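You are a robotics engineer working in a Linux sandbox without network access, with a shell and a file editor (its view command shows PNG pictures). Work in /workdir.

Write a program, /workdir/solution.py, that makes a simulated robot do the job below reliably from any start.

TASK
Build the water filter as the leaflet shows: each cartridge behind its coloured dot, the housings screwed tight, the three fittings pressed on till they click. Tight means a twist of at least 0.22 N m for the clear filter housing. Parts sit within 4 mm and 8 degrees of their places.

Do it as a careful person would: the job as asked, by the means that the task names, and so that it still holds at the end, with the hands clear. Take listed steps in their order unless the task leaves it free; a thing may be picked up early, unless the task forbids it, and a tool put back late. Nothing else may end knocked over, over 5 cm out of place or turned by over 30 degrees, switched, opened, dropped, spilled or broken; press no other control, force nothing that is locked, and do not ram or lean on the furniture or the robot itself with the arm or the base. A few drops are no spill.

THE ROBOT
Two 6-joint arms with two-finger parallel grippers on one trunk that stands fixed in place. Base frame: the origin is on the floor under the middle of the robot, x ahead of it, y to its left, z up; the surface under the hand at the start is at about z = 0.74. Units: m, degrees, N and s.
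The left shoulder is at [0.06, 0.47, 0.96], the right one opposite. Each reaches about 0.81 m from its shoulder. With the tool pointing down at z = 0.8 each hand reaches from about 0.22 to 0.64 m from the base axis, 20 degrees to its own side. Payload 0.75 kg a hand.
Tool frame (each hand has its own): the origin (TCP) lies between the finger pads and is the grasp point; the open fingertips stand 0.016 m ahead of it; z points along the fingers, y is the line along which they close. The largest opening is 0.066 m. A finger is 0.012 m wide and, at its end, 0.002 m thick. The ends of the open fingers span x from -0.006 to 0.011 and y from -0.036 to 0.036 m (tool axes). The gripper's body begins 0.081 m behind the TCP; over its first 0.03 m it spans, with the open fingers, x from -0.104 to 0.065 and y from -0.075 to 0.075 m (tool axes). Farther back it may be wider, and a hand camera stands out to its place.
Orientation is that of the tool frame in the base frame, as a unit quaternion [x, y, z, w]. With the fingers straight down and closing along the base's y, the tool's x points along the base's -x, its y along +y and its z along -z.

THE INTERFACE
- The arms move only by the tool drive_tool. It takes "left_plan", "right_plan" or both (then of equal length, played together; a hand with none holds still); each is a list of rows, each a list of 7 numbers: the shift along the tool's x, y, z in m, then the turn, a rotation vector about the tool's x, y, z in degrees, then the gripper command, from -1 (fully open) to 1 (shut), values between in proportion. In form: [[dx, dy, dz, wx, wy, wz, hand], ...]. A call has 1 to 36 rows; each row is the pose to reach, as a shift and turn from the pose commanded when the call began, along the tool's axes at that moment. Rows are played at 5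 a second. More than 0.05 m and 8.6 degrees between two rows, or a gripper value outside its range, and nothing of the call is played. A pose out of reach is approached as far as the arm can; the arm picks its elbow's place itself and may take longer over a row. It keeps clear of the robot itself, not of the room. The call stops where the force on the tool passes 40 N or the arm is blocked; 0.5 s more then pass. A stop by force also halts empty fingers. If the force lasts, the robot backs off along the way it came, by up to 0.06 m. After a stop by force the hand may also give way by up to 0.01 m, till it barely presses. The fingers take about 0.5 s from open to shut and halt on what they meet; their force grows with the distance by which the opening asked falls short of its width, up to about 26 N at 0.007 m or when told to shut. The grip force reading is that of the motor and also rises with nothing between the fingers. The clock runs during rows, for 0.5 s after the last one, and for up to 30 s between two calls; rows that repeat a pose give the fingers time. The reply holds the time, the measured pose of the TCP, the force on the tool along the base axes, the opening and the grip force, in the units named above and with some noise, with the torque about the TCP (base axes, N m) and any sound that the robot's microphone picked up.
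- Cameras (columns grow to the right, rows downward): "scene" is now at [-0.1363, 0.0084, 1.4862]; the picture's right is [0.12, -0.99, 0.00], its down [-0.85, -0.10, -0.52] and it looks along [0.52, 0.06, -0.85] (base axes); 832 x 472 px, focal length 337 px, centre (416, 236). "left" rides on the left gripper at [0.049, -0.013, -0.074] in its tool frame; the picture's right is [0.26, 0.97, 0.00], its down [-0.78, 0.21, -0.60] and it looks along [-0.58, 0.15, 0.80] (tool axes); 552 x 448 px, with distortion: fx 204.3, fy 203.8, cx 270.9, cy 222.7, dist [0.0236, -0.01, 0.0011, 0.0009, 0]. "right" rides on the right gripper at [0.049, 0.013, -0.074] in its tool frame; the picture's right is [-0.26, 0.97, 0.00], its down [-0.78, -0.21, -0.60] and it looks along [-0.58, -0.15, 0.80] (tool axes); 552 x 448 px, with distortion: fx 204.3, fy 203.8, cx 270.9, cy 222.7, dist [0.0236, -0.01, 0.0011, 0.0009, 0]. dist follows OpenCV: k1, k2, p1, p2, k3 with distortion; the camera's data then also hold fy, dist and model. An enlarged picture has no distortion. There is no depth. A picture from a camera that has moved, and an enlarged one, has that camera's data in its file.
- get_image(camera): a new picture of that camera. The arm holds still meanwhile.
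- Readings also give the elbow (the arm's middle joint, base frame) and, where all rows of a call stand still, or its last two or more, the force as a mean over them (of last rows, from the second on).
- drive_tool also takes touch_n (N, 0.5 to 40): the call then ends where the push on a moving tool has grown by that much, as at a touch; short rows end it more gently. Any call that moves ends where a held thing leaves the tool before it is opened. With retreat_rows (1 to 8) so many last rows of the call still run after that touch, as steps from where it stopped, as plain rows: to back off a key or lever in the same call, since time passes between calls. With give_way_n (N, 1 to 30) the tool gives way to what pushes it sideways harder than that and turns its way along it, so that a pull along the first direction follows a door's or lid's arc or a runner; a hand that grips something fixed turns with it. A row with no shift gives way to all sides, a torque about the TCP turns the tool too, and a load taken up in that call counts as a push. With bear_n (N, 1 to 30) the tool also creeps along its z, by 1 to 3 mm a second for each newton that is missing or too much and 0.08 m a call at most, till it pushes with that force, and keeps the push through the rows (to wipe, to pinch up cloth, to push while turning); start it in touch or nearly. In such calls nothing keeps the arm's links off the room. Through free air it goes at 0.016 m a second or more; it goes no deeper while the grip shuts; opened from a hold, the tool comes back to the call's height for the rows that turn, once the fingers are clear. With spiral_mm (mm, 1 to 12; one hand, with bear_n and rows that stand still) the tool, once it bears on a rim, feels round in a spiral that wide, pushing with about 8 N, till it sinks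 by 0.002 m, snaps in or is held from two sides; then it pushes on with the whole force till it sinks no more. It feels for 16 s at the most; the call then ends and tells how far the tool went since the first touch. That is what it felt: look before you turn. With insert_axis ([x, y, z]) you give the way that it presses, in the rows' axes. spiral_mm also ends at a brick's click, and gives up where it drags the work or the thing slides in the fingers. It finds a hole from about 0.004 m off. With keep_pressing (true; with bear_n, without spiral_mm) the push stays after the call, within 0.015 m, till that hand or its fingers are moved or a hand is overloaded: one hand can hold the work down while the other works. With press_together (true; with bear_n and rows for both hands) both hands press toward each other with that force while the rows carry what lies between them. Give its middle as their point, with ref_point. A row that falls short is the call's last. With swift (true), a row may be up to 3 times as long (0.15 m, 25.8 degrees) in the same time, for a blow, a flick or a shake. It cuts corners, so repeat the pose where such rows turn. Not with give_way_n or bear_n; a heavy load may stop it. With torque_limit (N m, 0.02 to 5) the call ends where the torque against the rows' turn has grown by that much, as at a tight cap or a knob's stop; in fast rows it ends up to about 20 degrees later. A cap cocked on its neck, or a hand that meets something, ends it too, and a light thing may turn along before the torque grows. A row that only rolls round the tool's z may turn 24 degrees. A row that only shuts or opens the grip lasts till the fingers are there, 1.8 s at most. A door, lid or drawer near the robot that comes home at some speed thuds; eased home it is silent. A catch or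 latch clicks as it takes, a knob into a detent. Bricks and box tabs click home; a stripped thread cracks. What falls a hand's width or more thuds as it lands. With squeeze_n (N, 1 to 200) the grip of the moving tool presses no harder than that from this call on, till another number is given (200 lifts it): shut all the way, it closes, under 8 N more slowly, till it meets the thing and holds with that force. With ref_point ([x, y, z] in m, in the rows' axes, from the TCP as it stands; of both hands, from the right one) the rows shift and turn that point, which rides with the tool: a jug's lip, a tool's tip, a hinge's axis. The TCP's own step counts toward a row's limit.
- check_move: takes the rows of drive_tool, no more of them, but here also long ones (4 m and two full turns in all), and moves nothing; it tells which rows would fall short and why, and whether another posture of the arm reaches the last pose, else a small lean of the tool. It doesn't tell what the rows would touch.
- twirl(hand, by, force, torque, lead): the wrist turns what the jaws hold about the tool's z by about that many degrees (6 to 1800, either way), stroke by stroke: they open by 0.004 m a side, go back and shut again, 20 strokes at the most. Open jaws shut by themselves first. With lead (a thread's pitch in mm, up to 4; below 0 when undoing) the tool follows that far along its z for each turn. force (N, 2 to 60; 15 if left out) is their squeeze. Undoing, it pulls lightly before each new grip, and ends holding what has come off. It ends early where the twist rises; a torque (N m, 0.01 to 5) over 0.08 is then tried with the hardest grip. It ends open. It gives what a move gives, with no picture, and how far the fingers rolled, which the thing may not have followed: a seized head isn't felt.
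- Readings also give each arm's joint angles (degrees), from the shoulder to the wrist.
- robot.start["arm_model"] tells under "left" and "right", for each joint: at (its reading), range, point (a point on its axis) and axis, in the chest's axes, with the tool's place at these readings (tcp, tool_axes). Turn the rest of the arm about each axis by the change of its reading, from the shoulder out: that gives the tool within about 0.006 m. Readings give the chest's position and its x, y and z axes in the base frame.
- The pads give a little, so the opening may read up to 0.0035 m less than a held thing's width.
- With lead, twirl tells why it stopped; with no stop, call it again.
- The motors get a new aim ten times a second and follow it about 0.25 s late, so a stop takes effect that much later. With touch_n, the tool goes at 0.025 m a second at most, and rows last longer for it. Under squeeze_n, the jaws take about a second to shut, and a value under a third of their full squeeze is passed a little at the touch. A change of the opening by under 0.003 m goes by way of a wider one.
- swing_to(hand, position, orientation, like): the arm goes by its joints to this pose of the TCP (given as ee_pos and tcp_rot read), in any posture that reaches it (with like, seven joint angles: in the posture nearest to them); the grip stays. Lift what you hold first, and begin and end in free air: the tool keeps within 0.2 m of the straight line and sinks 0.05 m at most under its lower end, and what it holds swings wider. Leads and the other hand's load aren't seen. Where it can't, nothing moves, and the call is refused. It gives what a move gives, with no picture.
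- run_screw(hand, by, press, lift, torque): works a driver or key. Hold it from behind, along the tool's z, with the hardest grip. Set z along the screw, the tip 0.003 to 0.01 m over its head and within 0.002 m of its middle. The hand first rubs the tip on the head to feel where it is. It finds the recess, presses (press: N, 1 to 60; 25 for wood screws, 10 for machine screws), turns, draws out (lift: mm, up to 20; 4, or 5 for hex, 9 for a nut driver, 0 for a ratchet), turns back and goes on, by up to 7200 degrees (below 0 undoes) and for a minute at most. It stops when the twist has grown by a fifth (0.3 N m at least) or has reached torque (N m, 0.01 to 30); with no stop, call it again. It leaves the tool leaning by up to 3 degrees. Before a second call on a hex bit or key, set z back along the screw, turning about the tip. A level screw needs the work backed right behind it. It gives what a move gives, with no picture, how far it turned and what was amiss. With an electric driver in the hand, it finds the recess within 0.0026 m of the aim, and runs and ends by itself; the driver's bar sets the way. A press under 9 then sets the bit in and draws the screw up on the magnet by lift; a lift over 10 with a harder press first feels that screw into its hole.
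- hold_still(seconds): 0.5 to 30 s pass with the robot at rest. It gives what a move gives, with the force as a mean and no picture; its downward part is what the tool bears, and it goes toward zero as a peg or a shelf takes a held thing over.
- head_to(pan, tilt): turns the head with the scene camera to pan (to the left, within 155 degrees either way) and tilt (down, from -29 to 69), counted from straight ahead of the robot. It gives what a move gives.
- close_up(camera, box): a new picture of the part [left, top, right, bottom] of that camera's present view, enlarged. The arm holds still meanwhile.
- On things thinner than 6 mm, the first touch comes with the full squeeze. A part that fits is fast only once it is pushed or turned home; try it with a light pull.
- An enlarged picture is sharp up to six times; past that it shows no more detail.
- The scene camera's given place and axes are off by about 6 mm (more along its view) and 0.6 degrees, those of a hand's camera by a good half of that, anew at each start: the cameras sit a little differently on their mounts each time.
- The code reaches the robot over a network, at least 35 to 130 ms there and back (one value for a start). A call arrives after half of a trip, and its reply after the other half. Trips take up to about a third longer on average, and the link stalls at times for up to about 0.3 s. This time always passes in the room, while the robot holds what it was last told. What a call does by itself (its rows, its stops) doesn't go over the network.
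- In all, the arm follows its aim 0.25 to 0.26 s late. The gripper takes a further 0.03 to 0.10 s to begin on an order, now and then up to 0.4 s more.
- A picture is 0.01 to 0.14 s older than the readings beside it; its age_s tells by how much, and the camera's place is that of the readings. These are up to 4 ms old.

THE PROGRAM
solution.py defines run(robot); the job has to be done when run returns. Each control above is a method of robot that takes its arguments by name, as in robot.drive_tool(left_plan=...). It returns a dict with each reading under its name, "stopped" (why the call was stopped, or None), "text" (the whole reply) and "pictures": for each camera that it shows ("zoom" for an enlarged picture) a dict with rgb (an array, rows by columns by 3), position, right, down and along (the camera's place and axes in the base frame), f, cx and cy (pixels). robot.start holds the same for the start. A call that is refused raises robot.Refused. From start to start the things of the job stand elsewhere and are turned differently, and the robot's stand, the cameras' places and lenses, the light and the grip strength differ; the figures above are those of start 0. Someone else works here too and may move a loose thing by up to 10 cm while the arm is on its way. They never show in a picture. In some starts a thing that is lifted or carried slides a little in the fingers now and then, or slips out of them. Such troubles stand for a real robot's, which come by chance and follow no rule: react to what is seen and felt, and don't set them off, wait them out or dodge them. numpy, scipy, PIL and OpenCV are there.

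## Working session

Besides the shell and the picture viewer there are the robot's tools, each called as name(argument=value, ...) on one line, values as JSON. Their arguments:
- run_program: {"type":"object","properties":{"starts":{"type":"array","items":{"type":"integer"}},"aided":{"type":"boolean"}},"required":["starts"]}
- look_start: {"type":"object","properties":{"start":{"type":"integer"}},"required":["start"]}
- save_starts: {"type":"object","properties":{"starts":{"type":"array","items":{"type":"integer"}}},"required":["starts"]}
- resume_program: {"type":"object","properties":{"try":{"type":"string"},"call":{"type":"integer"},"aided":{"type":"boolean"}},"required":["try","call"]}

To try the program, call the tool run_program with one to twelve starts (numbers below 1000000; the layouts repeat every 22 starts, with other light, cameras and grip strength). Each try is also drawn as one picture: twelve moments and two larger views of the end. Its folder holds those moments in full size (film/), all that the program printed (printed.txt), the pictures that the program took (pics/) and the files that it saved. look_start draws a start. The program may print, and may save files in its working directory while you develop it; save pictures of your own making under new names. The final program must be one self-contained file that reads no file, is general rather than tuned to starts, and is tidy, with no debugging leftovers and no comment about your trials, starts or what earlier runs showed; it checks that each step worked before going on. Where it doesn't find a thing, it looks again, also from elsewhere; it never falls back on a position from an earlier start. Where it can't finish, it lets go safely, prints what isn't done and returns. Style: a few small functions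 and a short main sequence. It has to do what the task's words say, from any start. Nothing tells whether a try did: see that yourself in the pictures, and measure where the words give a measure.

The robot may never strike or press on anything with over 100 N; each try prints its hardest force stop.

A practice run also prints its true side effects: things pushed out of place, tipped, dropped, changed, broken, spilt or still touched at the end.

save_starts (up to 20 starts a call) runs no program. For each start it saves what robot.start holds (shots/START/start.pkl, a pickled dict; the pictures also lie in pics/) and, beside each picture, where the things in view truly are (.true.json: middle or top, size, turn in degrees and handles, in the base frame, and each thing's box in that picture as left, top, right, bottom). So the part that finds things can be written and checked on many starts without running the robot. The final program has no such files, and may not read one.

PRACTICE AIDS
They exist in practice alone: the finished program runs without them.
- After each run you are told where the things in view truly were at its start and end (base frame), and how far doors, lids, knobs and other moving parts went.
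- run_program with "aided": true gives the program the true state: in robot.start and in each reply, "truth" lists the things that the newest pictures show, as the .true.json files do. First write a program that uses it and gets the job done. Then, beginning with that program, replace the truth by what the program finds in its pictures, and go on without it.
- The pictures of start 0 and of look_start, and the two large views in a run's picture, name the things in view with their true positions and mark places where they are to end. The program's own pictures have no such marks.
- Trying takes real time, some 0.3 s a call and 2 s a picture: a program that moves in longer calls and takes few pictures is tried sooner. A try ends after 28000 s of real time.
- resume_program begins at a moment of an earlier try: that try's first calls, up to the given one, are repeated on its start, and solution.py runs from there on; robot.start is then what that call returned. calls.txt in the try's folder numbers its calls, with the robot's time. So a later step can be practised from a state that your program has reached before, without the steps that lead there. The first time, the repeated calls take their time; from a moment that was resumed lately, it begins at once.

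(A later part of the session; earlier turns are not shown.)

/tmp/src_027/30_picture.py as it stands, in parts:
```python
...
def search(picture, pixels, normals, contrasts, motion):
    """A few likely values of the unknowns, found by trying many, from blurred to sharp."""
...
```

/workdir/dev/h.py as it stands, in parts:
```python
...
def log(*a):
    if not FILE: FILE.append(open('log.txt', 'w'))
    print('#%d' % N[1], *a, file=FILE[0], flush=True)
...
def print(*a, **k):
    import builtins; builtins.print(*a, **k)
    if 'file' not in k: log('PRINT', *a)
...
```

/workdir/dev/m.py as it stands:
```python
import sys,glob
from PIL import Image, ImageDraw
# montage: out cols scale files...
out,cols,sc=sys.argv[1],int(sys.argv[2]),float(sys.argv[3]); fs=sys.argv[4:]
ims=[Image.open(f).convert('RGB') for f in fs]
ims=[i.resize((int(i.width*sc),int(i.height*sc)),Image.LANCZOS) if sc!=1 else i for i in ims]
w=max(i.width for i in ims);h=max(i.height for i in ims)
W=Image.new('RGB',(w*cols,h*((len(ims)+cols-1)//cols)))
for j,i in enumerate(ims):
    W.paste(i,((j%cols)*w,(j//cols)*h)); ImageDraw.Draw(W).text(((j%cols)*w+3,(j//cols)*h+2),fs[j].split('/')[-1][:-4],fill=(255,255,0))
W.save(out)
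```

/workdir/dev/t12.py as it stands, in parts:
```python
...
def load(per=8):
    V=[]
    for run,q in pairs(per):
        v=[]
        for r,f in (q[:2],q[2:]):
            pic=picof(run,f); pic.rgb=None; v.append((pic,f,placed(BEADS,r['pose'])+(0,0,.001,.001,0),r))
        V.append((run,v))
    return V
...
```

run_program(starts=[2,3,5,6,8,9,10,13,14,15,17,19], aided=true)

```text
start 2: the program ran to its end; ended at 1702 s after 953 calls; force stops 0; side effects: none; picture: runs/027_start2/film.png
truly, at the start (base frame, m): water filter base middle [0.529, 0.025, 0.767], turned -90.0 degrees; orange sealing ring middle [0.36, 0.265, 0.743], turned 160.0 degrees; white cartridge middle [0.584, 0.216, 0.79], turned 91.0 degrees; blue end piece middle [0.515, 0.196, 0.746], turned -126.0 degrees; orange sealing ring middle [0.402, 0.176, 0.743], turned 107.0 degrees; black cartridge middle [0.457, 0.291, 0.79], turned 84.0 degrees; blue end piece middle [0.566, 0.289, 0.746], turned -56.0 degrees; orange sealing ring middle [0.37, 0.093, 0.743], turned 87.0 degrees; green cartridge middle [0.687, 0.275, 0.79], turned 69.0 degrees; blue end piece middle [0.43, -0.008, 0.746], turned -79.0 degrees; clear filter housing middle [0.524, -0.165, 0.802], turned 93.0 degrees; clear filter housing middle [0.612, -0.306, 0.802], turned 5.0 degrees; clear filter housing middle [0.382, -0.181, 0.802], turned 85.0 degrees; grey inlet elbow middle [0.36, -0.11, 0.755], turned -75.0 degrees; red flow knob middle [0.334, -0.255, 0.75], turned 149.0 degrees; swan neck spout middle [0.35, -0.004, 0.81], turned 119.0 degrees
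truly, at the end (base frame, m): water filter base middle [0.527, 0.03, 0.767], turned -87.0 degrees; orange sealing ring middle [0.552, -0.051, 0.771], turned 33.0 degrees; white cartridge middle [0.545, 0.113, 0.834], turned 84.0 degrees; blue end piece middle [0.545, 0.113, 0.884], turned -133.0 degrees; orange sealing ring middle [0.545, 0.114, 0.771], turned 19.0 degrees; black cartridge middle [0.549, 0.031, 0.834], turned -12.0 degrees; blue end piece middle [0.549, 0.031, 0.884], turned -12.0 degrees; orange sealing ring middle [0.549, 0.03, 0.771], turned 169.0 degrees; green cartridge middle [0.552, -0.052, 0.834], turned 82.0 degrees; blue end piece middle [0.553, -0.052, 0.884], turned -167.0 degrees; clear filter housing middle [0.549, 0.031, 0.836], turned 53.0 degrees; clear filter housing middle [0.552, -0.052, 0.836], turned 32.0 degrees; clear filter housing middle [0.545, 0.113, 0.836], turned 62.0 degrees; grey inlet elbow middle [0.48, 0.135, 0.783], turned -89.0 degrees; red flow knob middle [0.486, -0.012, 0.778], turned 29.0 degrees; swan neck spout middle [0.491, -0.095, 0.838], turned -86.0 degrees
setback: the elbow does not go home
The water filter is built.

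start 3: the program ran to its end; ended at 1331 s after 746 calls; force stops 0; side effects: none; picture: runs/027_start3/film.png
truly, at the start (base frame, m): water filter base middle [0.579, -0.135, 0.767], turned -92.0 degrees; orange sealing ring middle [0.394, 0.125, 0.743], turned -18.0 degrees; white cartridge middle [0.609, 0.059, 0.79], turned 94.0 degrees; blue end piece middle [0.537, 0.034, 0.746], turned 101.0 degrees; orange sealing ring middle [0.446, 0.03, 0.743], turned 17.0 degrees; black cartridge middle [0.5, 0.107, 0.79], turned 95.0 degrees; orange sealing ring middle [0.399, -0.08, 0.743], turned 100.0 degrees; green cartridge middle [0.639, 0.132, 0.79], turned 41.0 degrees; blue end piece middle [0.463, -0.037, 0.746], turned -83.0 degrees; clear filter housing middle [0.585, -0.311, 0.802], turned 87.0 degrees; clear filter housing middle [0.617, -0.435, 0.802], turned 110.0 degrees; clear filter housing middle [0.458, -0.246, 0.802], turned 115.0 degrees; grey inlet elbow middle [0.361, 0.057, 0.755], turned 157.0 degrees; red flow knob middle [0.395, -0.171, 0.75], turned -67.0 degrees; swan neck spout middle [0.43, -0.354, 0.81], turned 8.0 degrees; nylon wheel middle [0.475, -0.52, 0.745], turned 90.0 degrees
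truly, at the end (base frame, m): water filter base middle [0.579, -0.136, 0.767], turned -91.0 degrees; orange sealing ring middle [0.6, -0.22, 0.771], turned -118.0 degrees; white cartridge middle [0.604, -0.054, 0.834], turned 41.0 degrees; blue end piece middle [0.604, -0.053, 0.884], turned 79.0 degrees; orange sealing ring middle [0.604, -0.053, 0.771], turned -2.0 degrees; black cartridge middle [0.602, -0.136, 0.834], turned 125.0 degrees; blue end piece middle [0.599, -0.22, 0.884], turned 54.0 degrees; orange sealing ring middle [0.602, -0.136, 0.771], turned 152.0 degrees; green cartridge middle [0.599, -0.22, 0.834], turned -8.0 degrees; blue end piece middle [0.602, -0.136, 0.884], turned -98.0 degrees; clear filter housing middle [0.461, -0.114, 0.802], turned -10.0 degrees; clear filter housing middle [0.601, -0.136, 0.836], turned 138.0 degrees; clear filter housing middle [0.458, -0.246, 0.802], turned 115.0 degrees; grey inlet elbow middle [0.361, 0.057, 0.755], turned 157.0 degrees; red flow knob middle [0.395, -0.171, 0.75], turned -67.0 degrees; swan neck spout middle [0.43, -0.354, 0.81], turned 8.0 degrees
setback: the hand does not get where it should
setback: the end piece is not where it was
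setback: the filter base is not where it was
setback: the filter base is not where it was
setback: the filter base is not where it was
setback: the filter base is not where it was
setback: the filter base is not where it was
Not done: the housing is not in place

start 5: the program ran to its end; ended at 2272 s after 1226 calls; force stops 0; side effects: none; picture: runs/027_start5/film.png
truly, at the start (base frame, m): water filter base middle [0.545, 0.01, 0.767], turned -90.0 degrees; orange sealing ring middle [0.648, 0.286, 0.743], turned -13.0 degrees; white cartridge middle [0.576, 0.223, 0.79], turned -8.0 degrees; blue end piece middle [0.33, 0.115, 0.746], turned 70.0 degrees; orange sealing ring middle [0.432, -0.069, 0.743], turned -24.0 degrees; black cartridge middle [0.386, 0.155, 0.79], turned 72.0 degrees; blue end piece middle [0.333, 0.248, 0.746], turned -24.0 degrees; orange sealing ring middle [0.333, -0.09, 0.743], turned -24.0 degrees; green cartridge middle [0.576, 0.282, 0.79], turned 112.0 degrees; blue end piece middle [0.501, -0.188, 0.746], turned -1.0 degrees; clear filter housing middle [0.575, -0.175, 0.802], turned -111.0 degrees; clear filter housing middle [0.585, -0.276, 0.802], turned 78.0 degrees; clear filter housing middle [0.434, -0.163, 0.802], turned 82.0 degrees; grey inlet elbow middle [0.422, 0.042, 0.755], turned -98.0 degrees; red flow knob middle [0.437, 0.102, 0.75], turned 13.0 degrees; swan neck spout middle [0.438, -0.285, 0.81], turned -23.0 degrees
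truly, at the end (base frame, m): water filter base middle [0.543, 0.013, 0.767], turned -89.0 degrees; orange sealing ring middle [0.566, -0.07, 0.771], turned -52.0 degrees; white cartridge middle [0.565, 0.096, 0.834], turned -27.0 degrees; blue end piece middle [0.566, 0.013, 0.884], turned -8.0 degrees; orange sealing ring middle [0.565, 0.095, 0.771], turned -17.0 degrees; black cartridge middle [0.565, 0.013, 0.834], turned -6.0 degrees; blue end piece middle [0.564, 0.095, 0.884], turned -144.0 degrees; orange sealing ring middle [0.566, 0.013, 0.771], turned -13.0 degrees; green cartridge middle [0.566, -0.07, 0.834], turned 153.0 degrees; blue end piece middle [0.448, -0.139, 0.746], turned -4.0 degrees; clear filter housing middle [0.566, -0.07, 0.836], turned -107.0 degrees; clear filter housing middle [0.564, 0.096, 0.836], turned 109.0 degrees; clear filter housing middle [0.565, 0.013, 0.836], turned 91.0 degrees; grey inlet elbow middle [0.5, 0.119, 0.783], turned -90.0 degrees; red flow knob middle [0.501, -0.028, 0.778], turned -37.0 degrees; swan neck spout middle [0.501, -0.11, 0.838], turned -91.0 degrees
setback: the part has slipped out of the fingers
setback: the end piece does not go home
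setback: the end piece does not go home
setback: the end piece does not go home
DEV SKIP the end piece is not in place
The water filter is built.

start 6: the program ran to its end; ended at 1742 s after 957 calls; force stops 0; side effects: none; picture: runs/027_start6/film.png
truly, at the start (base frame, m): water filter base middle [0.492, -0.019, 0.767], turned -89.0 degrees; orange sealing ring middle [0.298, 0.216, 0.743], turned -75.0 degrees; white cartridge middle [0.503, 0.155, 0.79], turned 97.0 degrees; blue end piece middle [0.373, 0.179, 0.746], turned 92.0 degrees; orange sealing ring middle [0.298, 0.112, 0.743], turned 99.0 degrees; black cartridge middle [0.436, 0.166, 0.79], turned 84.0 degrees; blue end piece middle [0.387, 0.054, 0.746], turned 158.0 degrees; orange sealing ring middle [0.307, 0.021, 0.743], turned 76.0 degrees; green cartridge middle [0.473, 0.231, 0.79], turned 91.0 degrees; blue end piece middle [0.456, -0.178, 0.746], turned -103.0 degrees; clear filter housing middle [0.528, -0.27, 0.802], turned 91.0 degrees; clear filter housing middle [0.407, -0.298, 0.802], turned 66.0 degrees; clear filter housing middle [0.372, -0.199, 0.802], turned 83.0 degrees; grey inlet elbow middle [0.303, -0.119, 0.755], turned 161.0 degrees; red flow knob middle [0.377, -0.074, 0.75], turned 160.0 degrees; swan neck spout middle [0.306, -0.232, 0.81], turned 97.0 degrees
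truly, at the end (base frame, m): water filter base middle [0.489, -0.017, 0.767], turned -87.0 degrees; orange sealing ring middle [0.516, -0.099, 0.771], turned 156.0 degrees; white cartridge middle [0.507, 0.067, 0.834], turned 98.0 degrees; blue end piece middle [0.506, 0.067, 0.884], turned -8.0 degrees; orange sealing ring middle [0.508, 0.066, 0.771], turned 110.0 degrees; black cartridge middle [0.512, -0.016, 0.834], turned 4.0 degrees; blue end piece middle [0.512, -0.016, 0.884], turned 149.0 degrees; orange sealing ring middle [0.511, -0.015, 0.771], turned 58.0 degrees; green cartridge middle [0.515, -0.099, 0.834], turned -13.0 degrees; blue end piece middle [0.515, -0.099, 0.884], turned -153.0 degrees; clear filter housing middle [0.508, 0.067, 0.836], turned 11.0 degrees; clear filter housing middle [0.515, -0.099, 0.836], turned 127.0 degrees; clear filter housing middle [0.511, -0.016, 0.836], turned 102.0 degrees; grey inlet elbow middle [0.443, 0.088, 0.783], turned -91.0 degrees; red flow knob middle [0.449, -0.059, 0.778], turned 171.0 degrees; swan neck spout middle [0.452, -0.141, 0.838], turned -89.0 degrees
setback: the filter base is not where it was
The water filter is built.

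start 8: the program ran to its end; ended at 1813 s after 1093 calls; force stops 0; side effects: none; picture: runs/027_start8/film.png
truly, at the start (base frame, m): water filter base middle [0.504, -0.131, 0.767], turned -89.0 degrees; orange sealing ring middle [0.345, 0.107, 0.743], turned 87.0 degrees; white cartridge middle [0.5, 0.049, 0.79], turned -144.0 degrees; blue end piece middle [0.413, 0.033, 0.746], turned -157.0 degrees; orange sealing ring middle [0.331, 0.028, 0.743], turned 92.0 degrees; black cartridge middle [0.436, 0.126, 0.79], turned 72.0 degrees; blue end piece middle [0.396, -0.084, 0.746], turned 81.0 degrees; orange sealing ring middle [0.316, -0.092, 0.743], turned -45.0 degrees; green cartridge middle [0.606, 0.113, 0.79], turned 101.0 degrees; blue end piece middle [0.403, -0.182, 0.746], turned 108.0 degrees; clear filter housing middle [0.522, -0.333, 0.802], turned 96.0 degrees; clear filter housing middle [0.413, -0.408, 0.802], turned 99.0 degrees; clear filter housing middle [0.403, -0.318, 0.802], turned 91.0 degrees; grey inlet elbow middle [0.334, -0.204, 0.755], turned -73.0 degrees; red flow knob middle [0.279, -0.213, 0.75], turned -16.0 degrees; swan neck spout middle [0.308, -0.399, 0.81], turned 131.0 degrees
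truly, at the end (base frame, m): water filter base middle [0.502, -0.13, 0.767], turned -87.0 degrees; orange sealing ring middle [0.53, -0.211, 0.771], turned -21.0 degrees; white cartridge middle [0.52, -0.046, 0.834], turned 158.0 degrees; blue end piece middle [0.519, -0.046, 0.884], turned -155.0 degrees; orange sealing ring middle [0.52, -0.045, 0.771], turned 75.0 degrees; black cartridge middle [0.524, -0.129, 0.834], turned 113.0 degrees; blue end piece middle [0.524, -0.128, 0.884], turned 79.0 degrees; orange sealing ring middle [0.525, -0.128, 0.771], turned -53.0 degrees; green cartridge middle [0.529, -0.212, 0.834], turned 78.0 degrees; blue end piece middle [0.529, -0.212, 0.884], turned 110.0 degrees; clear filter housing middle [0.529, -0.459, 0.768], turned -125.0 degrees; clear filter housing middle [0.519, -0.046, 0.836], turned 42.0 degrees; clear filter housing middle [0.524, -0.129, 0.836], turned 0.0 degrees; grey inlet elbow middle [0.334, -0.204, 0.755], turned -73.0 degrees; red flow knob middle [0.279, -0.213, 0.75], turned -16.0 degrees; swan neck spout middle [0.308, -0.399, 0.81], turned 131.0 degrees
setback: the part has slipped out of the fingers
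setback: no housing is to be seen
setback: no housing is to be seen
setback: no housing is to be seen
setback: no housing is to be seen
setback: no housing is to be seen
Not done: the housing is not in place

start 9: the program ran to its end; ended at 1624 s after 968 calls; force stops 0; side effects: none; picture: runs/027_start9/film.png
truly, at the start (base frame, m): water filter base middle [0.55, -0.043, 0.767], turned -89.0 degrees; orange sealing ring middle [0.361, 0.233, 0.743], turned 97.0 degrees; white cartridge middle [0.532, 0.149, 0.79], turned -63.0 degrees; blue end piece middle [0.528, 0.229, 0.746], turned 135.0 degrees; orange sealing ring middle [0.377, 0.13, 0.743], turned 101.0 degrees; black cartridge middle [0.445, 0.224, 0.79], turned 124.0 degrees; blue end piece middle [0.437, 0.052, 0.746], turned 122.0 degrees; orange sealing ring middle [0.35, 0.019, 0.743], turned -3.0 degrees; green cartridge middle [0.589, 0.247, 0.79], turned 175.0 degrees; blue end piece middle [0.416, -0.04, 0.746], turned 172.0 degrees; clear filter housing middle [0.571, -0.229, 0.802], turned 99.0 degrees; clear filter housing middle [0.562, -0.328, 0.802], turned 110.0 degrees; clear filter housing middle [0.465, -0.236, 0.802], turned 89.0 degrees; grey inlet elbow middle [0.407, -0.305, 0.755], turned 84.0 degrees; red flow knob middle [0.464, -0.346, 0.75], turned 86.0 degrees; swan neck spout middle [0.357, -0.14, 0.81], turned -55.0 degrees
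truly, at the end (base frame, m): water filter base middle [0.551, -0.042, 0.767], turned -90.0 degrees; orange sealing ring middle [0.573, -0.124, 0.771], turned 15.0 degrees; white cartridge middle [0.572, 0.041, 0.834], turned -123.0 degrees; blue end piece middle [0.572, 0.041, 0.884], turned -176.0 degrees; orange sealing ring middle [0.573, 0.041, 0.771], turned 20.0 degrees; black cartridge middle [0.573, -0.042, 0.834], turned 24.0 degrees; blue end piece middle [0.573, -0.125, 0.884], turned 102.0 degrees; orange sealing ring middle [0.574, -0.042, 0.771], turned -74.0 degrees; green cartridge middle [0.573, -0.125, 0.834], turned 116.0 degrees; blue end piece middle [0.573, -0.041, 0.884], turned -129.0 degrees; clear filter housing middle [0.573, -0.125, 0.836], turned 110.0 degrees; clear filter housing middle [0.573, -0.042, 0.836], turned 70.0 degrees; clear filter housing middle [0.572, 0.041, 0.836], turned 119.0 degrees; grey inlet elbow middle [0.508, 0.065, 0.783], turned -91.0 degrees; red flow knob middle [0.509, -0.082, 0.778], turned 147.0 degrees; swan neck spout middle [0.508, -0.165, 0.838], turned -92.0 degrees
The water filter is built.

start 10: the program ran to its end; ended at 1527 s after 892 calls; force stops 0; side effects: none; picture: runs/027_start10/film.png
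truly, at the start (base frame, m): water filter base middle [0.495, -0.09, 0.767], turned -90.0 degrees; orange sealing ring middle [0.635, 0.178, 0.743], turned -137.0 degrees; white cartridge middle [0.538, 0.072, 0.79], turned -173.0 degrees; blue end piece middle [0.404, 0.112, 0.746], turned 2.0 degrees; orange sealing ring middle [0.317, 0.174, 0.743], turned 24.0 degrees; black cartridge middle [0.347, 0.073, 0.79], turned 72.0 degrees; blue end piece middle [0.48, 0.104, 0.746], turned -130.0 degrees; orange sealing ring middle [0.296, -0.021, 0.743], turned 138.0 degrees; green cartridge middle [0.526, 0.178, 0.79], turned 94.0 degrees; blue end piece middle [0.451, -0.264, 0.746], turned -12.0 degrees; clear filter housing middle [0.528, -0.302, 0.802], turned 133.0 degrees; clear filter housing middle [0.403, -0.342, 0.802], turned 97.0 degrees; clear filter housing middle [0.329, -0.246, 0.802], turned 106.0 degrees; grey inlet elbow middle [0.325, -0.134, 0.755], turned 108.0 degrees; red flow knob middle [0.366, -0.059, 0.75], turned -3.0 degrees; swan neck spout middle [0.299, -0.345, 0.81], turned -34.0 degrees
truly, at the end (base frame, m): water filter base middle [0.479, -0.085, 0.767], turned -94.0 degrees; orange sealing ring middle [0.495, -0.17, 0.771], turned -41.0 degrees; white cartridge middle [0.507, -0.005, 0.834], turned 123.0 degrees; blue end piece middle [0.501, -0.088, 0.884], turned -22.0 degrees; orange sealing ring middle [0.507, -0.005, 0.771], turned -180.0 degrees; black cartridge middle [0.501, -0.088, 0.834], turned 49.0 degrees; blue end piece middle [0.507, -0.005, 0.884], turned -74.0 degrees; orange sealing ring middle [0.501, -0.087, 0.771], turned 83.0 degrees; green cartridge middle [0.495, -0.17, 0.834], turned 10.0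 degrees; blue end piece middle [0.495, -0.17, 0.884], turned 104.0 degrees; clear filter housing middle [0.501, -0.087, 0.836], turned 139.0 degrees; clear filter housing middle [0.507, -0.004, 0.841], turned -134.0 degrees; clear filter housing middle [0.495, -0.17, 0.836], turned 103.0 degrees; grey inlet elbow middle [0.445, 0.024, 0.783], turned -95.0 degrees; red flow knob middle [0.434, -0.122, 0.778], turned -13.0 degrees; swan neck spout middle [0.428, -0.205, 0.838], turned -95.0 degrees
setback: the filter base is not where it was
DEV SKIP the hand does not get where it should
The water filter is built.

start 13: the program ran to its end; ended at 795 s after 497 calls; force stops 0; side effects: none; picture: runs/027_start13/film.png
truly, at the start (base frame, m): water filter base middle [0.484, -0.04, 0.767], turned -90.0 degrees; orange sealing ring middle [0.314, 0.199, 0.743], turned 97.0 degrees; white cartridge middle [0.497, 0.14, 0.79], turned 79.0 degrees; blue end piece middle [0.388, 0.163, 0.746], turned 42.0 degrees; orange sealing ring middle [0.315, 0.119, 0.743], turned -83.0 degrees; black cartridge middle [0.401, 0.221, 0.79], turned 114.0 degrees; blue end piece middle [0.584, 0.259, 0.746], turned -81.0 degrees; orange sealing ring middle [0.308, -0.021, 0.743], turned -111.0 degrees; green cartridge middle [0.473, 0.202, 0.79], turned -92.0 degrees; blue end piece middle [0.386, -0.118, 0.746], turned -30.0 degrees; clear filter housing middle [0.525, -0.248, 0.802], turned 86.0 degrees; clear filter housing middle [0.408, -0.329, 0.802], turned 78.0 degrees; clear filter housing middle [0.369, -0.197, 0.802], turned 97.0 degrees; grey inlet elbow middle [0.271, -0.116, 0.755], turned 75.0 degrees; red flow knob middle [0.386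, 0.108, 0.75], turned 169.0 degrees; swan neck spout middle [0.297, -0.224, 0.81], turned -95.0 degrees
truly, at the end (base frame, m): water filter base middle [0.484, -0.04, 0.767], turned -90.0 degrees; orange sealing ring middle [0.507, -0.122, 0.771], turned -21.0 degrees; white cartridge middle [0.506, 0.043, 0.834], turned 105.0 degrees; blue end piece middle [0.388, 0.163, 0.746], turned 42.0 degrees; orange sealing ring middle [0.507, 0.043, 0.771], turned -73.0 degrees; black cartridge middle [0.507, -0.04, 0.834], turned 24.0 degrees; blue end piece middle [0.584, 0.259, 0.746], turned -81.0 degrees; orange sealing ring middle [0.507, -0.04, 0.771], turned -131.0 degrees; green cartridge middle [0.296, 0.112, 0.758], turned -68.0 degrees; blue end piece middle [0.258, -0.064, 0.746], turned 120.0 degrees; clear filter housing middle [0.525, -0.248, 0.802], turned 86.0 degrees; clear filter housing middle [0.408, -0.329, 0.802], turned 78.0 degrees; clear filter housing middle [0.369, -0.197, 0.802], turned 97.0 degrees; grey inlet elbow middle [0.264, -0.121, 0.755], turned 97.0 degrees; red flow knob middle [0.386, 0.108, 0.75], turned 169.0 degrees; swan neck spout middle [0.297, -0.224, 0.81], turned -95.0 degrees
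setback: the white cartridge has slipped
setback: the green cartridge has slipped
setback: no green cartridge is to be seen
setback: no green cartridge is to be seen
setback: no green cartridge is to be seen
Not done: the green cartridge is not in place

start 14: the program ran to its end; ended at 1633 s after 895 calls; force stops 0; side effects: none; picture: runs/027_start14/film.png
truly, at the start (base frame, m): water filter base middle [0.497, 0.05, 0.767], turned -91.0 degrees; orange sealing ring middle [0.324, 0.378, 0.743], turned 165.0 degrees; white cartridge middle [0.529, 0.256, 0.79], turned 70.0 degrees; blue end piece middle [0.405, 0.214, 0.746], turned -147.0 degrees; orange sealing ring middle [0.331, 0.229, 0.743], turned 78.0 degrees; black cartridge middle [0.45, 0.337, 0.79], turned 87.0 degrees; blue end piece middle [0.366, 0.13, 0.746], turned -179.0 degrees; orange sealing ring middle [0.266, 0.091, 0.743], turned -102.0 degrees; green cartridge middle [0.524, 0.338, 0.79], turned 119.0 degrees; blue end piece middle [0.378, 0.003, 0.746], turned 0.0 degrees; clear filter housing middle [0.527, -0.162, 0.802], turned 90.0 degrees; clear filter housing middle [0.409, -0.213, 0.802], turned 78.0 degrees; clear filter housing middle [0.377, -0.125, 0.802], turned 102.0 degrees; grey inlet elbow middle [0.404, 0.274, 0.755], turned -139.0 degrees; red flow knob middle [0.342, 0.05, 0.75], turned 33.0 degrees; swan neck spout middle [0.288, -0.135, 0.81], turned 63.0 degrees
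truly, at the end (base frame, m): water filter base middle [0.496, 0.047, 0.767], turned -93.0 degrees; orange sealing ring middle [0.515, -0.036, 0.771], turned -106.0 degrees; white cartridge middle [0.522, 0.129, 0.834], turned 78.0 degrees; blue end piece middle [0.514, -0.036, 0.884], turned 110.0 degrees; orange sealing ring middle [0.522, 0.128, 0.771], turned 28.0 degrees; black cartridge middle [0.518, 0.047, 0.834], turned 65.0 degrees; blue end piece middle [0.522, 0.129, 0.884], turned -169.0 degrees; orange sealing ring middle [0.518, 0.046, 0.771], turned 16.0 degrees; green cartridge middle [0.514, -0.036, 0.834], turned 8.0 degrees; blue end piece middle [0.518, 0.047, 0.884], turned 9.0 degrees; clear filter housing middle [0.518, 0.046, 0.836], turned 28.0 degrees; clear filter housing middle [0.514, -0.037, 0.836], turned -3.0 degrees; clear filter housing middle [0.522, 0.129, 0.836], turned 99.0 degrees; grey inlet elbow middle [0.459, 0.156, 0.783], turned -91.0 degrees; red flow knob middle [0.452, 0.009, 0.778], turned 23.0 degrees; swan neck spout middle [0.45, -0.073, 0.838], turned -89.0 degrees
setback: the ring is not where it was
setback: the elbow does not go home
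The water filter is built.

start 15: the program ran to its end; ended at 1667 s after 946 calls; force stops 0; side effects: none; picture: runs/027_start15/film.png
truly, at the start (base frame, m): water filter base middle [0.495, -0.04, 0.767], turned -90.0 degrees; orange sealing ring middle [0.275, 0.222, 0.743], turned 58.0 degrees; white cartridge middle [0.519, 0.122, 0.79], turned 89.0 degrees; blue end piece middle [0.438, 0.168, 0.746], turned 46.0 degrees; orange sealing ring middle [0.304, 0.11, 0.743], turned -153.0 degrees; black cartridge middle [0.371, 0.233, 0.79], turned 94.0 degrees; blue end piece middle [0.658, 0.233, 0.746], turned -29.0 degrees; orange sealing ring middle [0.313, 0.023, 0.743], turned -174.0 degrees; green cartridge middle [0.5, 0.199, 0.79], turned 108.0 degrees; blue end piece middle [0.257, -0.154, 0.746], turned -3.0 degrees; clear filter housing middle [0.536, -0.247, 0.802], turned 99.0 degrees; clear filter housing middle [0.383, -0.291, 0.802], turned 77.0 degrees; clear filter housing middle [0.337, -0.159, 0.802], turned 90.0 degrees; grey inlet elbow middle [0.336, -0.063, 0.755], turned -47.0 degrees; red flow knob middle [0.293, -0.304, 0.75], turned -79.0 degrees; swan neck spout middle [0.394, 0.023, 0.81], turned -72.0 degrees
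truly, at the end (base frame, m): water filter base middle [0.495, -0.038, 0.767], turned -89.0 degrees; orange sealing ring middle [0.519, -0.12, 0.771], turned -73.0 degrees; white cartridge middle [0.517, 0.045, 0.834], turned 99.0 degrees; blue end piece middle [0.518, -0.038, 0.884], turned -44.0 degrees; orange sealing ring middle [0.517, 0.045, 0.771], turned -171.0 degrees; black cartridge middle [0.518, -0.038, 0.834], turned -16.0 degrees; blue end piece middle [0.517, 0.045, 0.884], turned -29.0 degrees; orange sealing ring middle [0.518, -0.038, 0.771], turned 166.0 degrees; green cartridge middle [0.519, -0.121, 0.834], turned 109.0 degrees; blue end piece middle [0.519, -0.121, 0.884], turned -141.0 degrees; clear filter housing middle [0.516, 0.045, 0.836], turned -49.0 degrees; clear filter housing middle [0.519, -0.121, 0.836], turned 168.0 degrees; clear filter housing middle [0.517, -0.038, 0.836], turned -29.0 degrees; grey inlet elbow middle [0.452, 0.068, 0.783], turned -90.0 degrees; red flow knob middle [0.454, -0.079, 0.778], turned 39.0 degrees; swan neck spout middle [0.455, -0.161, 0.838], turned -89.0 degrees
setback: the filter base is not where it was
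The water filter is built.

start 17: the program ran to its end; ended at 2264 s after 1351 calls; force stops 0; side effects: none; picture: runs/027_start17/film.png
truly, at the start (base frame, m): water filter base middle [0.597, -0.089, 0.767], turned -90.0 degrees; orange sealing ring middle [0.4, 0.169, 0.743], turned 52.0 degrees; white cartridge middle [0.57, 0.087, 0.79], turned 81.0 degrees; blue end piece middle [0.441, -0.155, 0.746], turned 110.0 degrees; orange sealing ring middle [0.425, 0.068, 0.743], turned 89.0 degrees; black cartridge middle [0.514, 0.106, 0.79], turned -173.0 degrees; orange sealing ring middle [0.402, -0.025, 0.743], turned 179.0 degrees; green cartridge middle [0.603, 0.157, 0.79], turned -57.0 degrees; blue end piece middle [0.361, -0.153, 0.746], turned 89.0 degrees; clear filter housing middle [0.631, -0.278, 0.802], turned 98.0 degrees; clear filter housing middle [0.542, -0.366, 0.802], turned 114.0 degrees; clear filter housing middle [0.527, -0.27, 0.802], turned 85.0 degrees; grey inlet elbow middle [0.489, -0.015, 0.755], turned -112.0 degrees; red flow knob middle [0.414, -0.383, 0.75], turned 32.0 degrees; swan neck spout middle [0.421, -0.299, 0.81], turned 37.0 degrees; nylon wheel middle [0.407, -0.47, 0.745], turned 90.0 degrees
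truly, at the end (base frame, m): water filter base middle [0.622, -0.078, 0.767], turned -101.0 degrees; orange sealing ring middle [0.659, -0.002, 0.771], turned -41.0 degrees; white cartridge middle [0.483, 0.146, 0.761], turned 159.0 degrees; blue end piece middle [0.643, -0.083, 0.884], turned 165.0 degrees; orange sealing ring middle [0.628, -0.164, 0.771], turned 8.0 degrees; black cartridge middle [0.644, -0.082, 0.834], turned 107.0 degrees; blue end piece middle [0.628, -0.164, 0.884], turned 64.0 degrees; orange sealing ring middle [0.644, -0.082, 0.771], turned -129.0 degrees; green cartridge middle [0.628, -0.164, 0.834], turned -109.0 degrees; blue end piece middle [0.502, 0.194, 0.76], turned -21.0 degrees; clear filter housing middle [0.628, -0.164, 0.836], turned 100.0 degrees; clear filter housing middle [0.644, -0.082, 0.836], turned 68.0 degrees; clear filter housing middle [0.484, 0.146, 0.768], turned -21.0 degrees; grey inlet elbow middle [0.489, -0.015, 0.755], turned -112.0 degrees; red flow knob middle [0.414, -0.383, 0.75], turned 32.0 degrees; swan neck spout middle [0.424, -0.207, 0.81], turned 26.0 degrees
DEV SKIP the housing does not come tight
setback: the filter base is not where it was
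setback: the hand does not get where it should
setback: the spout has slipped
setback: the spout has slipped

start 19: the program ran to its end; ended at 1585 s after 905 calls; force stops 0; side effects: none; picture: runs/027_start19/film.png
truly, at the start (base frame, m): water filter base middle [0.495, -0.04, 0.767], turned -90.0 degrees; orange sealing ring middle [0.332, 0.211, 0.743], turned -64.0 degrees; white cartridge middle [0.468, 0.143, 0.79], turned 65.0 degrees; blue end piece middle [0.399, 0.128, 0.746], turned -165.0 degrees; orange sealing ring middle [0.326, 0.106, 0.743], turned 91.0 degrees; black cartridge middle [0.444, 0.235, 0.79], turned 96.0 degrees; blue end piece middle [0.387, 0.006, 0.746], turned 73.0 degrees; orange sealing ring middle [0.292, 0.027, 0.743], turned 87.0 degrees; green cartridge middle [0.557, 0.23, 0.79], turned 54.0 degrees; blue end piece middle [0.275, -0.229, 0.746], turned -130.0 degrees; clear filter housing middle [0.511, -0.223, 0.802], turned 91.0 degrees; clear filter housing middle [0.369, -0.294, 0.802], turned 100.0 degrees; clear filter housing middle [0.352, -0.191, 0.802], turned 92.0 degrees; grey inlet elbow middle [0.306, -0.06, 0.755], turned -46.0 degrees; red flow knob middle [0.374, -0.091, 0.75], turned -68.0 degrees; swan neck spout middle [0.284, -0.344, 0.81], turned 127.0 degrees
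truly, at the end (base frame, m): water filter base middle [0.494, -0.038, 0.767], turned -88.0 degrees; orange sealing ring middle [0.519, -0.12, 0.771], turned -172.0 degrees; white cartridge middle [0.513, 0.046, 0.834], turned 66.0 degrees; blue end piece middle [0.513, 0.046, 0.884], turned 116.0 degrees; orange sealing ring middle [0.514, 0.045, 0.771], turned 28.0 degrees; black cartridge middle [0.516, -0.037, 0.834], turned 159.0 degrees; blue end piece middle [0.516, -0.037, 0.884], turned 65.0 degrees; orange sealing ring middle [0.516, -0.038, 0.771], turned 70.0 degrees; green cartridge middle [0.519, -0.12, 0.834], turned -16.0 degrees; blue end piece middle [0.519, -0.121, 0.884], turned -158.0 degrees; clear filter housing middle [0.516, -0.038, 0.836], turned 35.0 degrees; clear filter housing middle [0.519, -0.121, 0.836], turned -164.0 degrees; clear filter housing middle [0.513, 0.045, 0.836], turned 118.0 degrees; grey inlet elbow middle [0.449, 0.067, 0.783], turned -89.0 degrees; red flow knob middle [0.454, -0.08, 0.778], turned -57.0 degrees; swan neck spout middle [0.457, -0.162, 0.838], turned -86.0 degrees
setback: the part has slipped out of the fingers
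The water filter is built.
```

```bash
cd /workdir; tail -qn1 runs/027_start*/log.txt | cut -c1-40 | tr '\n' ' '; echo; for s in 3 6 10 15 17; do echo == $s; grep -E -B3 "filter base is not" runs/027_start$s/log.txt | grep -E "base (BAD|OK)" | cut -c1-110 | head -4; done; echo; python3 dev/ins.py runs/027_start5 | grep -A30 "end p" | cut -c1-150 | sed -n 1,42p
```

```text
#892 END real 3684 s began 3305 cpu 382 #497 END real 1917 s began 3303 cpu 286 #895 END real 4258 s began 3236 cpu 377 #946 END real 3950 s began 3268 cpu 395 #1351 END real 5171 s began 3236 cpu 455 #905 END real 3888 s began 3271 cpu 373 #953 END real 4259 s began 3310 cpu 390 #746 END real 3113 s began 3310 cpu 359 #1226 END real 5629 s began 3235 cpu 460 #957 END real 4212 s began 3235 cpu 395 #1093 END real 4228 s began 3270 cpu 659 #968 END real 3935 s began 3267 cpu 399 
== 3
#605   fit158 right base BAD q0.00 n0 chi0.0 [0. 0. 0. 0. 0. 0.]
#605   fit159 right base BAD q0.00 n0 chi0.0 [0. 0. 0. 0. 0. 0.]
#637   fit166 right base BAD q0.00 n0 chi0.0 [-0.  0.  0.  0.  0.  0.]
#637   fit167 right base BAD q0.00 n0 chi0.0 [-0.  0.  0.  0.  0.  0.]
== 6
#566   fit156 right base BAD q0.00 n0 chi0.0 [0. 0. 0. 0. 0. 0.]
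#566   fit157 right base BAD q0.00 n0 chi0.0 [0. 0. 0. 0. 0. 0.]
== 10
#569   fit150 right base BAD q0.00 n0 chi0.0 [ 0. -0.  0.  0.  0. -0.]
#569   fit151 right base BAD q0.00 n0 chi0.0 [ 0. -0.  0.  0.  0. -0.]
== 15
#590   fit154 right base BAD q0.00 n0 chi0.0 [0. 0. 0. 0. 0. 0.]
#590   fit155 right base BAD q0.00 n0 chi0.0 [0. 0. 0. 0. 0. 0.]
== 17
#1070   fit238 right base BAD q0.14 n130 chi1.8 [11.3 -3.8 -0.3  0.  -0.  -1. ]
#1070   fit239 right base BAD q0.15 n131 chi1.8 [11.4 -3.1 -0.3  0.  -0.  -3. ]

#343 end p l 35 40 280
   #370 b3 at 21.7 0.4 149.7 y-41 to 22.9 -0.9 138.6 . sits 1.2 1.6 0.9 0.6 -0.2 -0.3 sits -0.4 -0 -1.2 -0.1 0 0
#380 end p l 25 80 240
   #401 b3 at 21.6 83.9 146.7 y-39 to 23.2 82.1 138.3 . sits -0.2 0.9 -0.5 0.7 -0.2 0.2 sits -0.3 0.1 -2.2 0.2 0.2 0
#443 housi> l 50 300 120
   #462 b2 at -163.7 257.1 8.5 y60 to -164.7 258.1 2.2 .
#469 end p r 35 310 90 !!#483 part has slipped out of the fingers
#491 end p r 45 320 120
   #515 b3 at 21.4 -82.9 145.3 y81 to 22.8 -81.5 144 .
   #516 b6 at 22.8 -81.5 144 y80 went -0.3 -1.7 -0.1 NOSINK to 22.8 -83.3 143.8 seen 27.7 -89.9 158.6 L -0.8 0.5
   #529 b3 at 22.3 -82.6 146.3 y81 to 23.4 -81.8 144.2 .
   #530 b6 at 23.4 -81.8 144.2 y80 went 0.9 0.3 0.1 NOSINK to 24.5 -81.7 144.5 seen 19.3 -77.2 147.3 L 0.5 -0.5
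   #537 b3 at 22.3 -83 150 y81 to 23.2 -82.2 144.4 .
   #538 b6 at 23.2 -82.2 144.4 y80 went -0.4 -2.1 -0.1 NOSINK to 23.1 -84.3 144.2 seen 26.7 -90.9 157.7 L -0.8 0.2
   #544 b3 at 22.5 -83.3 147.9 y81 to 22.9 -82.3 144.1 .
   #545 b6 at 22.9 -82.3 144.1 y81 went 1.5 -1.1 0.1 NOSINK to 24.4 -83.4 144.3 . !!#547 end piece does not go home
   #555 b2 at -97.1 -156 4.4 y-30 to -96.3 -154.7 0.5 .
#564 end p r 25 330 70
   #585 b3 at 21.4 -83.7 146 y41 to 21.6 -83.7 146 .
   #586 b6 at 21.6 -83.7 146 y41 went -2.8 -4.5 0.4 NOSINK to 19.1 -88 146.3 seen 24.6 -85.3 165.8 L -1.3 -1.1
   #592 b3 at 21.9 -83.7 147.7 y41 to 20.8 -84.2 145.4 .
   #593 b6 at 20.8 -84.2 145.4 y41 went -0.1 -5.8 0.4 NOSINK to 22.5 -88.7 145.8 seen 22.8 -91.9 153.5 L 0.2 -0.3
   #599 b3 at 21.5 -83.9 146.2 y41 slid -1 1.3 0.8 2 1.5 -0 to 21.8 -83.4 145.5 .
   #600 b6 at 21.8 -83.4 145.5 y41 slid -1 1.3 0.8 2 1.5 -0 went 0.3 -4.7 0.2 NOSINK to 23.5 -86.8 146.1 seen 21.8 -85.5 151.9 L 0.1 1.2
   #607 b3 at 20.9 -85.2 146 y41 slid -1.4 1.9 -0.1 2.5 3.1 -0 to 20.5 -85.4 146 .
   #608 b6 at 20.5 -85.4 146 y41 slid -1.4 1.9 -0.1 2.5 3.1 -0 went -1.2 -5.8 0.3 NOSINK to 19.6 -91.2 146.3 . !!#610 end piece does not go home
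   #616 b2 at -98 -154.7 5.7 y-30 slid -1.4 2.1 -0.2 2.6 3.3 -0 to -96.7 -154.1 2 .
#625 end p r 25 330 70
   #648 b3 at 20 -84.1 147 y40 slid -0.9 1.2 0.8 1.2 1.6 -0 to 20.8 -83.7 145.5 .
   #649 b6 at 20.8 -83.7 145.5 y40 slid -0.9 1.2 0.8 1.2 1.6 -0 went -1.4 -5.4 0.4 NOSINK to 20.4 -88.3 145.8 seen 22.8 -89.4 161.5 L -1.6 -0.6
   #655 b3 at 21.7 -82.5 149.5 y40 slid -1 1.2 0.8 1.5 1.7 -0 to 21.8 -82.4 145.3 .
   #656 b6 at 21.8 -82.4 145.3 y40 slid -1 1.2 0.8 1.5 1.7 -0 went -0.8 -3.4 -0.1 NOSINK to 22.5 -84.2 145.6 seen 22 -86.4 153.8 L -0.5 0.2
   #663 b3 at 19.7 -82.3 147.9 y40 slid -1.1 1.4 1 1.8 2.6 -0 to 19.4 -82.3 145.4 .
   #664 b6 at 19.4 -82.3 145.4 y40 slid -1.1 1.4 1 1.8 2.6 -0 went -1.4 -5.2 0.2 NOSINK to 19.8 -86.5 146 seen 18.3 -79 155.5 L -1 -0.4
   #671 b3 at 20.1 -83 148.7 y40 slid -1.2 1.6 1.1 1.7 3.3 -0 to 19.5 -83.6 145.7 .
   #672 b6 at 19.5 -83.6 145.7 y40 slid -1.2 1.6 1.1 1.7 3.3 -0 went -1 -6.9 0.5 NOSINK to 19.9 -89.2 146.3 . !!#674 end piece does not go home
   #680 b2 at -98.4 -152.9 5.1 y-40 slid -1.2 1.8 1 2.4 3.3 -0 to -97.6 -152.1 1.3 . !!#688 DEV SKIP the end piece is not in place
#690 housi l 40 60 250
   #721 b3 at 22.1 -0.7 47.1 y-50 to 22.9 -1.9 39.8 . sits -0.2 0.3 -0.8 0.1 0.2 0.2 sits -0.2 0.6 -0.8 0 -0.2 0
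#845 housi> r 5 40 10
   #861 b2 at -196.1 -95.3 5.9 y50 to -194.4 -93.8 -1.1 .
#868 housi l 30 300 30
```

```bash
cd /workdir; for s in 5 8 13 19; do echo == $s; grep -E -B9 -A1 "PRINT.*slipped" runs/027_start$s/log.txt | grep -v -E "judge|truth" | cut -c1-150 | tail -22; done
```

```text
== 5
#461   fit122 left housing OK q0.54 n117 chi1.8 [ 1.2 -1.6  0.  -0.8 -0.6  0. ]
#462   bear 2 foot in base [-163.7  257.1    8.5] tool yaw 60 slid [ 1.1 -1.5  0.  -0.7 -0.6  0. ]
#463   sunk [-164.7  258.1    2.2] [-0.2 -0.8  0.4] 0.054
#469 PLAN end piece direct right [ 35. 310.  90.] [ 501.  -185.3  740. ] pick cost 2.2 of 6.9
#473   fit123 right end piece OK q0.75 n128 chi0.4 [-0.5 -1.4  0.4  0.1  0.  -0. ]
#475   fit124 right end piece OK q0.56 n161 chi0.6 [-0.1 -0.6 -0.1  0.2  0.1  0. ]
#481   fit125 right end piece OK q0.60 n114 chi0.9 [ 0.6  0.3  0.3  0.6 -0.2  0. ]
#482 in hand [ 4.2 -1.  12.6] 0.0271
#483     drive_tool ['heard: thud', 'stopped in row 8 (right hand): the held thing left the tool C=M']
#483 PRINT setback: the part has slipped out of the fingers
#483 FORGET end piece [ 510.5 -180.9  942.2]
== 8
#442 STEP 9 install housing real 1913 s
#446 PLAN housing direct right [15. 20. 20.] [ 522.3 -334.2  740. ] pick cost 0.3 of 2.1
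#450   fit124 right housing OK q0.64 n193 chi0.3 [-0.2  1.4 -0.1  0.1 -0.   0. ]
#452   fit125 right housing OK q0.59 n190 chi0.5 [-0.   0.1  0.3  0.   0.   0. ]
#455   fit126 right housing OK q0.60 n162 chi1.7 [-0.1 -0.5  0.9  0.6  0.6 -0. ]
#456 in hand [ 2.9 -1.4 11. ] 0.0534
#457     drive_tool ['heard: thud', 'stopped in row 8 (right hand): the held thing left the tool C=M']
#457 PRINT setback: the part has slipped out of the fingers
#458 FORGET housing [ 509.4 -335.   944.9]
== 13
#244   lower x12 [1.  0.1 4.7] [-45.  56.  43.   4.  60.  -5.]
#244   bear 3 foot in base [23.  83.1 63.2] tool yaw -40 slid [-0.4 -0.3  0.1 -0.1  0.4 -0. ]
#245   sunk [12.4 88.7 51.1] [ 1.  -0.8  7.8] 0.0332
#245   bear 6 foot in base [12.4 88.7 51.1] tool yaw -40 slid [-0.4 -0.3  0.1 -0.1  0.4 -0. ]
#246     drive_tool ['the left tool went since the first touch: [-0.0029, 0.0018, -0.0014]']
#246   sunk [ 9.5 90.8 49.9] [ 4.6 -2.8  7.2] 0.0332
#249   fit71 left white cartridge BAD q0.11 n138 chi0.6 [ 0.3  0.4 -0.3 -0.5  0.1 -0. ]
#249   fit72 left white cartridge BAD q0.18 n144 chi3.1 [ 3.3 10.8  2.   7.  -5.1  0. ]
#249   fit73 left white cartridge BAD q0.15 n141 chi2.9 [  4.7   7.1 -21.5  -8.8 -15.   -0. ]
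#249 PRINT setback: the white cartridge has slipped
#251   carried white cartridge foot at 77 sag 23
--
#325 PLAN green cartridge direct right [ 10.  70. 330.] [298.   50.7 740. ] pick cost 0.4 of 1.4
#329   fit89 right green cartridge OK q0.52 n193 chi1.4 [-0.6 -1.   1.6  0.2 -0.2  0. ]
#331   fit90 right green cartridge OK q0.50 n183 chi0.5 [ 0.2  0.3 -0.1  0.1 -0.   0. ]
#337   fit91 right green cartridge OK q0.51 n141 chi0.8 [ 0.3  0.8 -0.1  0.2 -0.4  0. ]
#338 in hand [ 4.1  0.2 13. ] 0.0348
#340   carried green cartridge foot at 151 sag 24
#342 PRINT setback: the green cartridge has slipped
#343 FORGET green cartridge [ 503.6 -122.8  819.9]
== 19
#91 STEP 1 install ring real 295 s
#95 PLAN ring direct left [ 20.  40. 290.] [325.5 104.2 740. ] pick cost 1.8 of 5.1
#99   fit25 left ring OK q0.66 n306 chi0.5 [ 0.4 -0.1  0.7  0.2  0.1  0. ]
#101   fit26 left ring OK q0.66 n351 chi0.4 [ 0.2  0.2 -0.2  0.1 -0.   0. ]
#108   fit27 left ring OK q0.61 n364 chi4.1 [ 0.5 -1.7  2.9  0.5  0.9  0. ]
#109 in hand [ 3.4  0.1 12.3] 0.0001
#110     drive_tool ['stopped in row 1 (left hand): the held thing left the tool C=M']
#110 PRINT setback: the part has slipped out of the fingers
#110 FORGET ring [328.3 101.3 771.7]
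```

```bash
cd /workdir; cat > dev/slips.py <<'EOF'
import sys,re
for d in sys.argv[1:]:
    ev=[]; n=0; first=False; name=''
    for l in open(d+'/log.txt'):
        if ' PLAN ' in l: name=l.split()[2][:4]
        if 'in hand' in l: n+=1; first=True
        elif first and re.search(r'fit\d+ (left|right) (?!base)',l):
            x=[float(v) for v in re.findall(r'-?\d+\.?\d*',l.split('[')[-1])]; first=False
            if abs(x[2])>2 or max(map(abs,x[:2]))>3 or max(map(abs,x[3:]))>3 or 'BAD' in l: ev.append('L%d%s:%s'%(n,name,x if 'BAD' not in l else 'BAD'))
        if 'thud' in l: ev.append('L%d%s:THUD%s'%(n,name,l.split()[0]))
        elif 'left the tool' in l: ev.append('L%d%s:left%s'%(n,name,l.split()[0]))
    print(d[5:],n,'lifts',*ev)
EOF
python3 dev/slips.py runs/027_start*; awk -F'[# ]' '$2>=338 && $2<=343' runs/027_start13/log.txt | cut -c1-200; sed -n 337,343p runs/027_start13/calls.txt | tr '\n' ';'; python3 - <<'EOF'
import pickle,numpy as np
s=pickle.load(open('/workdir/shots/0/start.pkl','rb')); print(s['arm_model']['left']['range'])
EOF
```

```text
027_start10 19 lifts
027_start13 8 lifts
027_start14 16 lifts
027_start15 19 lifts
027_start17 22 lifts L4ring:[-0.4, -0.8, -4.6, -1.3, -0.6, 0.0] L16hous:BAD L21spou:BAD
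027_start19 18 lifts L2ring:left#110
027_start2 18 lifts
027_start3 17 lifts
027_start5 22 lifts L12end:THUD#483
027_start6 18 lifts
027_start8 13 lifts L2ring:[-0.1, -0.4, -2.5, 0.4, -1.0, -0.0] L11hous:THUD#457 L11hous:[-2.5, 3.4, -0.8, -0.3, -0.2, -0.0]
027_start9 19 lifts L15hous:BAD
#338 in hand [ 4.1  0.2 13. ] 0.0348
#340   carried green cartridge foot at 151 sag 24
#342 PRINT setback: the green cartridge has slipped
#343 FORGET green cartridge [ 503.6 -122.8  819.9]
337 550.6 s close_up;338 553.0 s drive_tool;339 555.3 s drive_tool;340 556.6 s swing_to;341 558.6 s drive_tool;342 558.7 s close_up;343 559.7 s drive_tool;[[-175.0, 175.0], [-104.0, 70.0], [0.0, 0.0], [2.0, 178.0], [-175.0, 175.0], [-105.0, 126.0], [-175.0, 175.0]]
```

```bash
cd /workdir; grep -E "in hand|PLAN|carried" runs/027_start13/log.txt | cut -c1-130 | tail -20; python3 dev/m.py /tmp/a.jpg 3 0.8 runs/027_start13/fit089* runs/027_start13/fit090* runs/027_start13/fit091* runs/027_start13/fit069* runs/027_start13/fit070* runs/027_start13/fit072*; awk -F'[# ]' '$2>=222 && $2<=244' runs/027_start13/log.txt | cut -c1-150
```

```text
#118   carried ring foot at 87 sag 11
#149 PLAN ring direct right [ 45.  70. 240.] [315.6 199.7 740. ] pick cost 4.0 of 12.6
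#162 in hand [ 8.4  0.1 12. ] 0.0569
#164   carried ring foot at 126 sag 9
#187 PLAN black cartridge direct left [ 35.  40. 270.] [403.8 221.7 740. ] pick cost 0.7 of 3.6
#197 in hand [ 3.1 -0.  12.2] 0.0337
#199   carried black cartridge foot at 87 sag 13
#216 PLAN white cartridge direct left [ 20. 300.  20.] [499.5 140.3 740. ] pick cost 0.4 of 2.2
#226 in hand [ 4.4 -0.3 11.3] 0.0344
#228   carried white cartridge foot at 125 sag 11
#251   carried white cartridge foot at 77 sag 23
#265 PLAN white cartridge direct left [ 20. 320.   0.] [531.5 134.4 740. ] pick cost 0.3 of 2.1
#277 in hand [ 4.2 -0.1 12.6] 0.0336
#279   carried white cartridge foot at 90 sag 11
#299 PLAN green cartridge RELAY [297.5  48.2 740. ] left [  0. 330. 330.] [476.  201.7 740. ] pick cost 0.2 of 5.7
#311 in hand [ 3.4 -0.4 10.4] 0.0339
#313   carried green cartridge foot at 52 sag 19
#325 PLAN green cartridge direct right [ 10.  70. 330.] [298.   50.7 740. ] pick cost 0.4 of 1.4
#338 in hand [ 4.1  0.2 13. ] 0.0348
#340   carried green cartridge foot at 151 sag 24
#222   fit65 left white cartridge OK q0.46 n164 chi0.7 [-0.4  0.5 -0.4  0.1 -0.1 -0. ]
#225   fit66 left white cartridge OK q0.43 n131 chi1.0 [ 0.4 -0.1 -0.7 -0.  -0.2 -0. ]
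#226 in hand [ 4.4 -0.3 11.3] 0.0344
#228   carried white cartridge foot at 125 sag 11
#230   fit67 left white cartridge OK q0.19 n97 chi0.7 [-0.3 -0.6 -0.2 -0.   0.3 -0. ]
#230   fit68 left base OK q0.39 n400 chi0.6 [-0.8 -0.8 -0.  -0.   0.2 -0.1]
#230   seen [25.5 83.  79.8] lean [-0.4  0.1]
#232   fit69 left white cartridge OK q0.28 n122 chi0.3 [-0.1  0.2  0.3 -0.   0.1  0. ]
#232   fit70 left base OK q0.41 n281 chi1.1 [ 0.2  0.7 -0.3  0.1 -0.   0.1]
#232   seen [27.3 80.7 70.7] lean [-1.   0.8]
#244   lower x12 [1.  0.1 4.7] [-45.  56.  43.   4.  60.  -5.]
#244   bear 3 foot in base [23.  83.1 63.2] tool yaw -40 slid [-0.4 -0.3  0.1 -0.1  0.4 -0. ]
```

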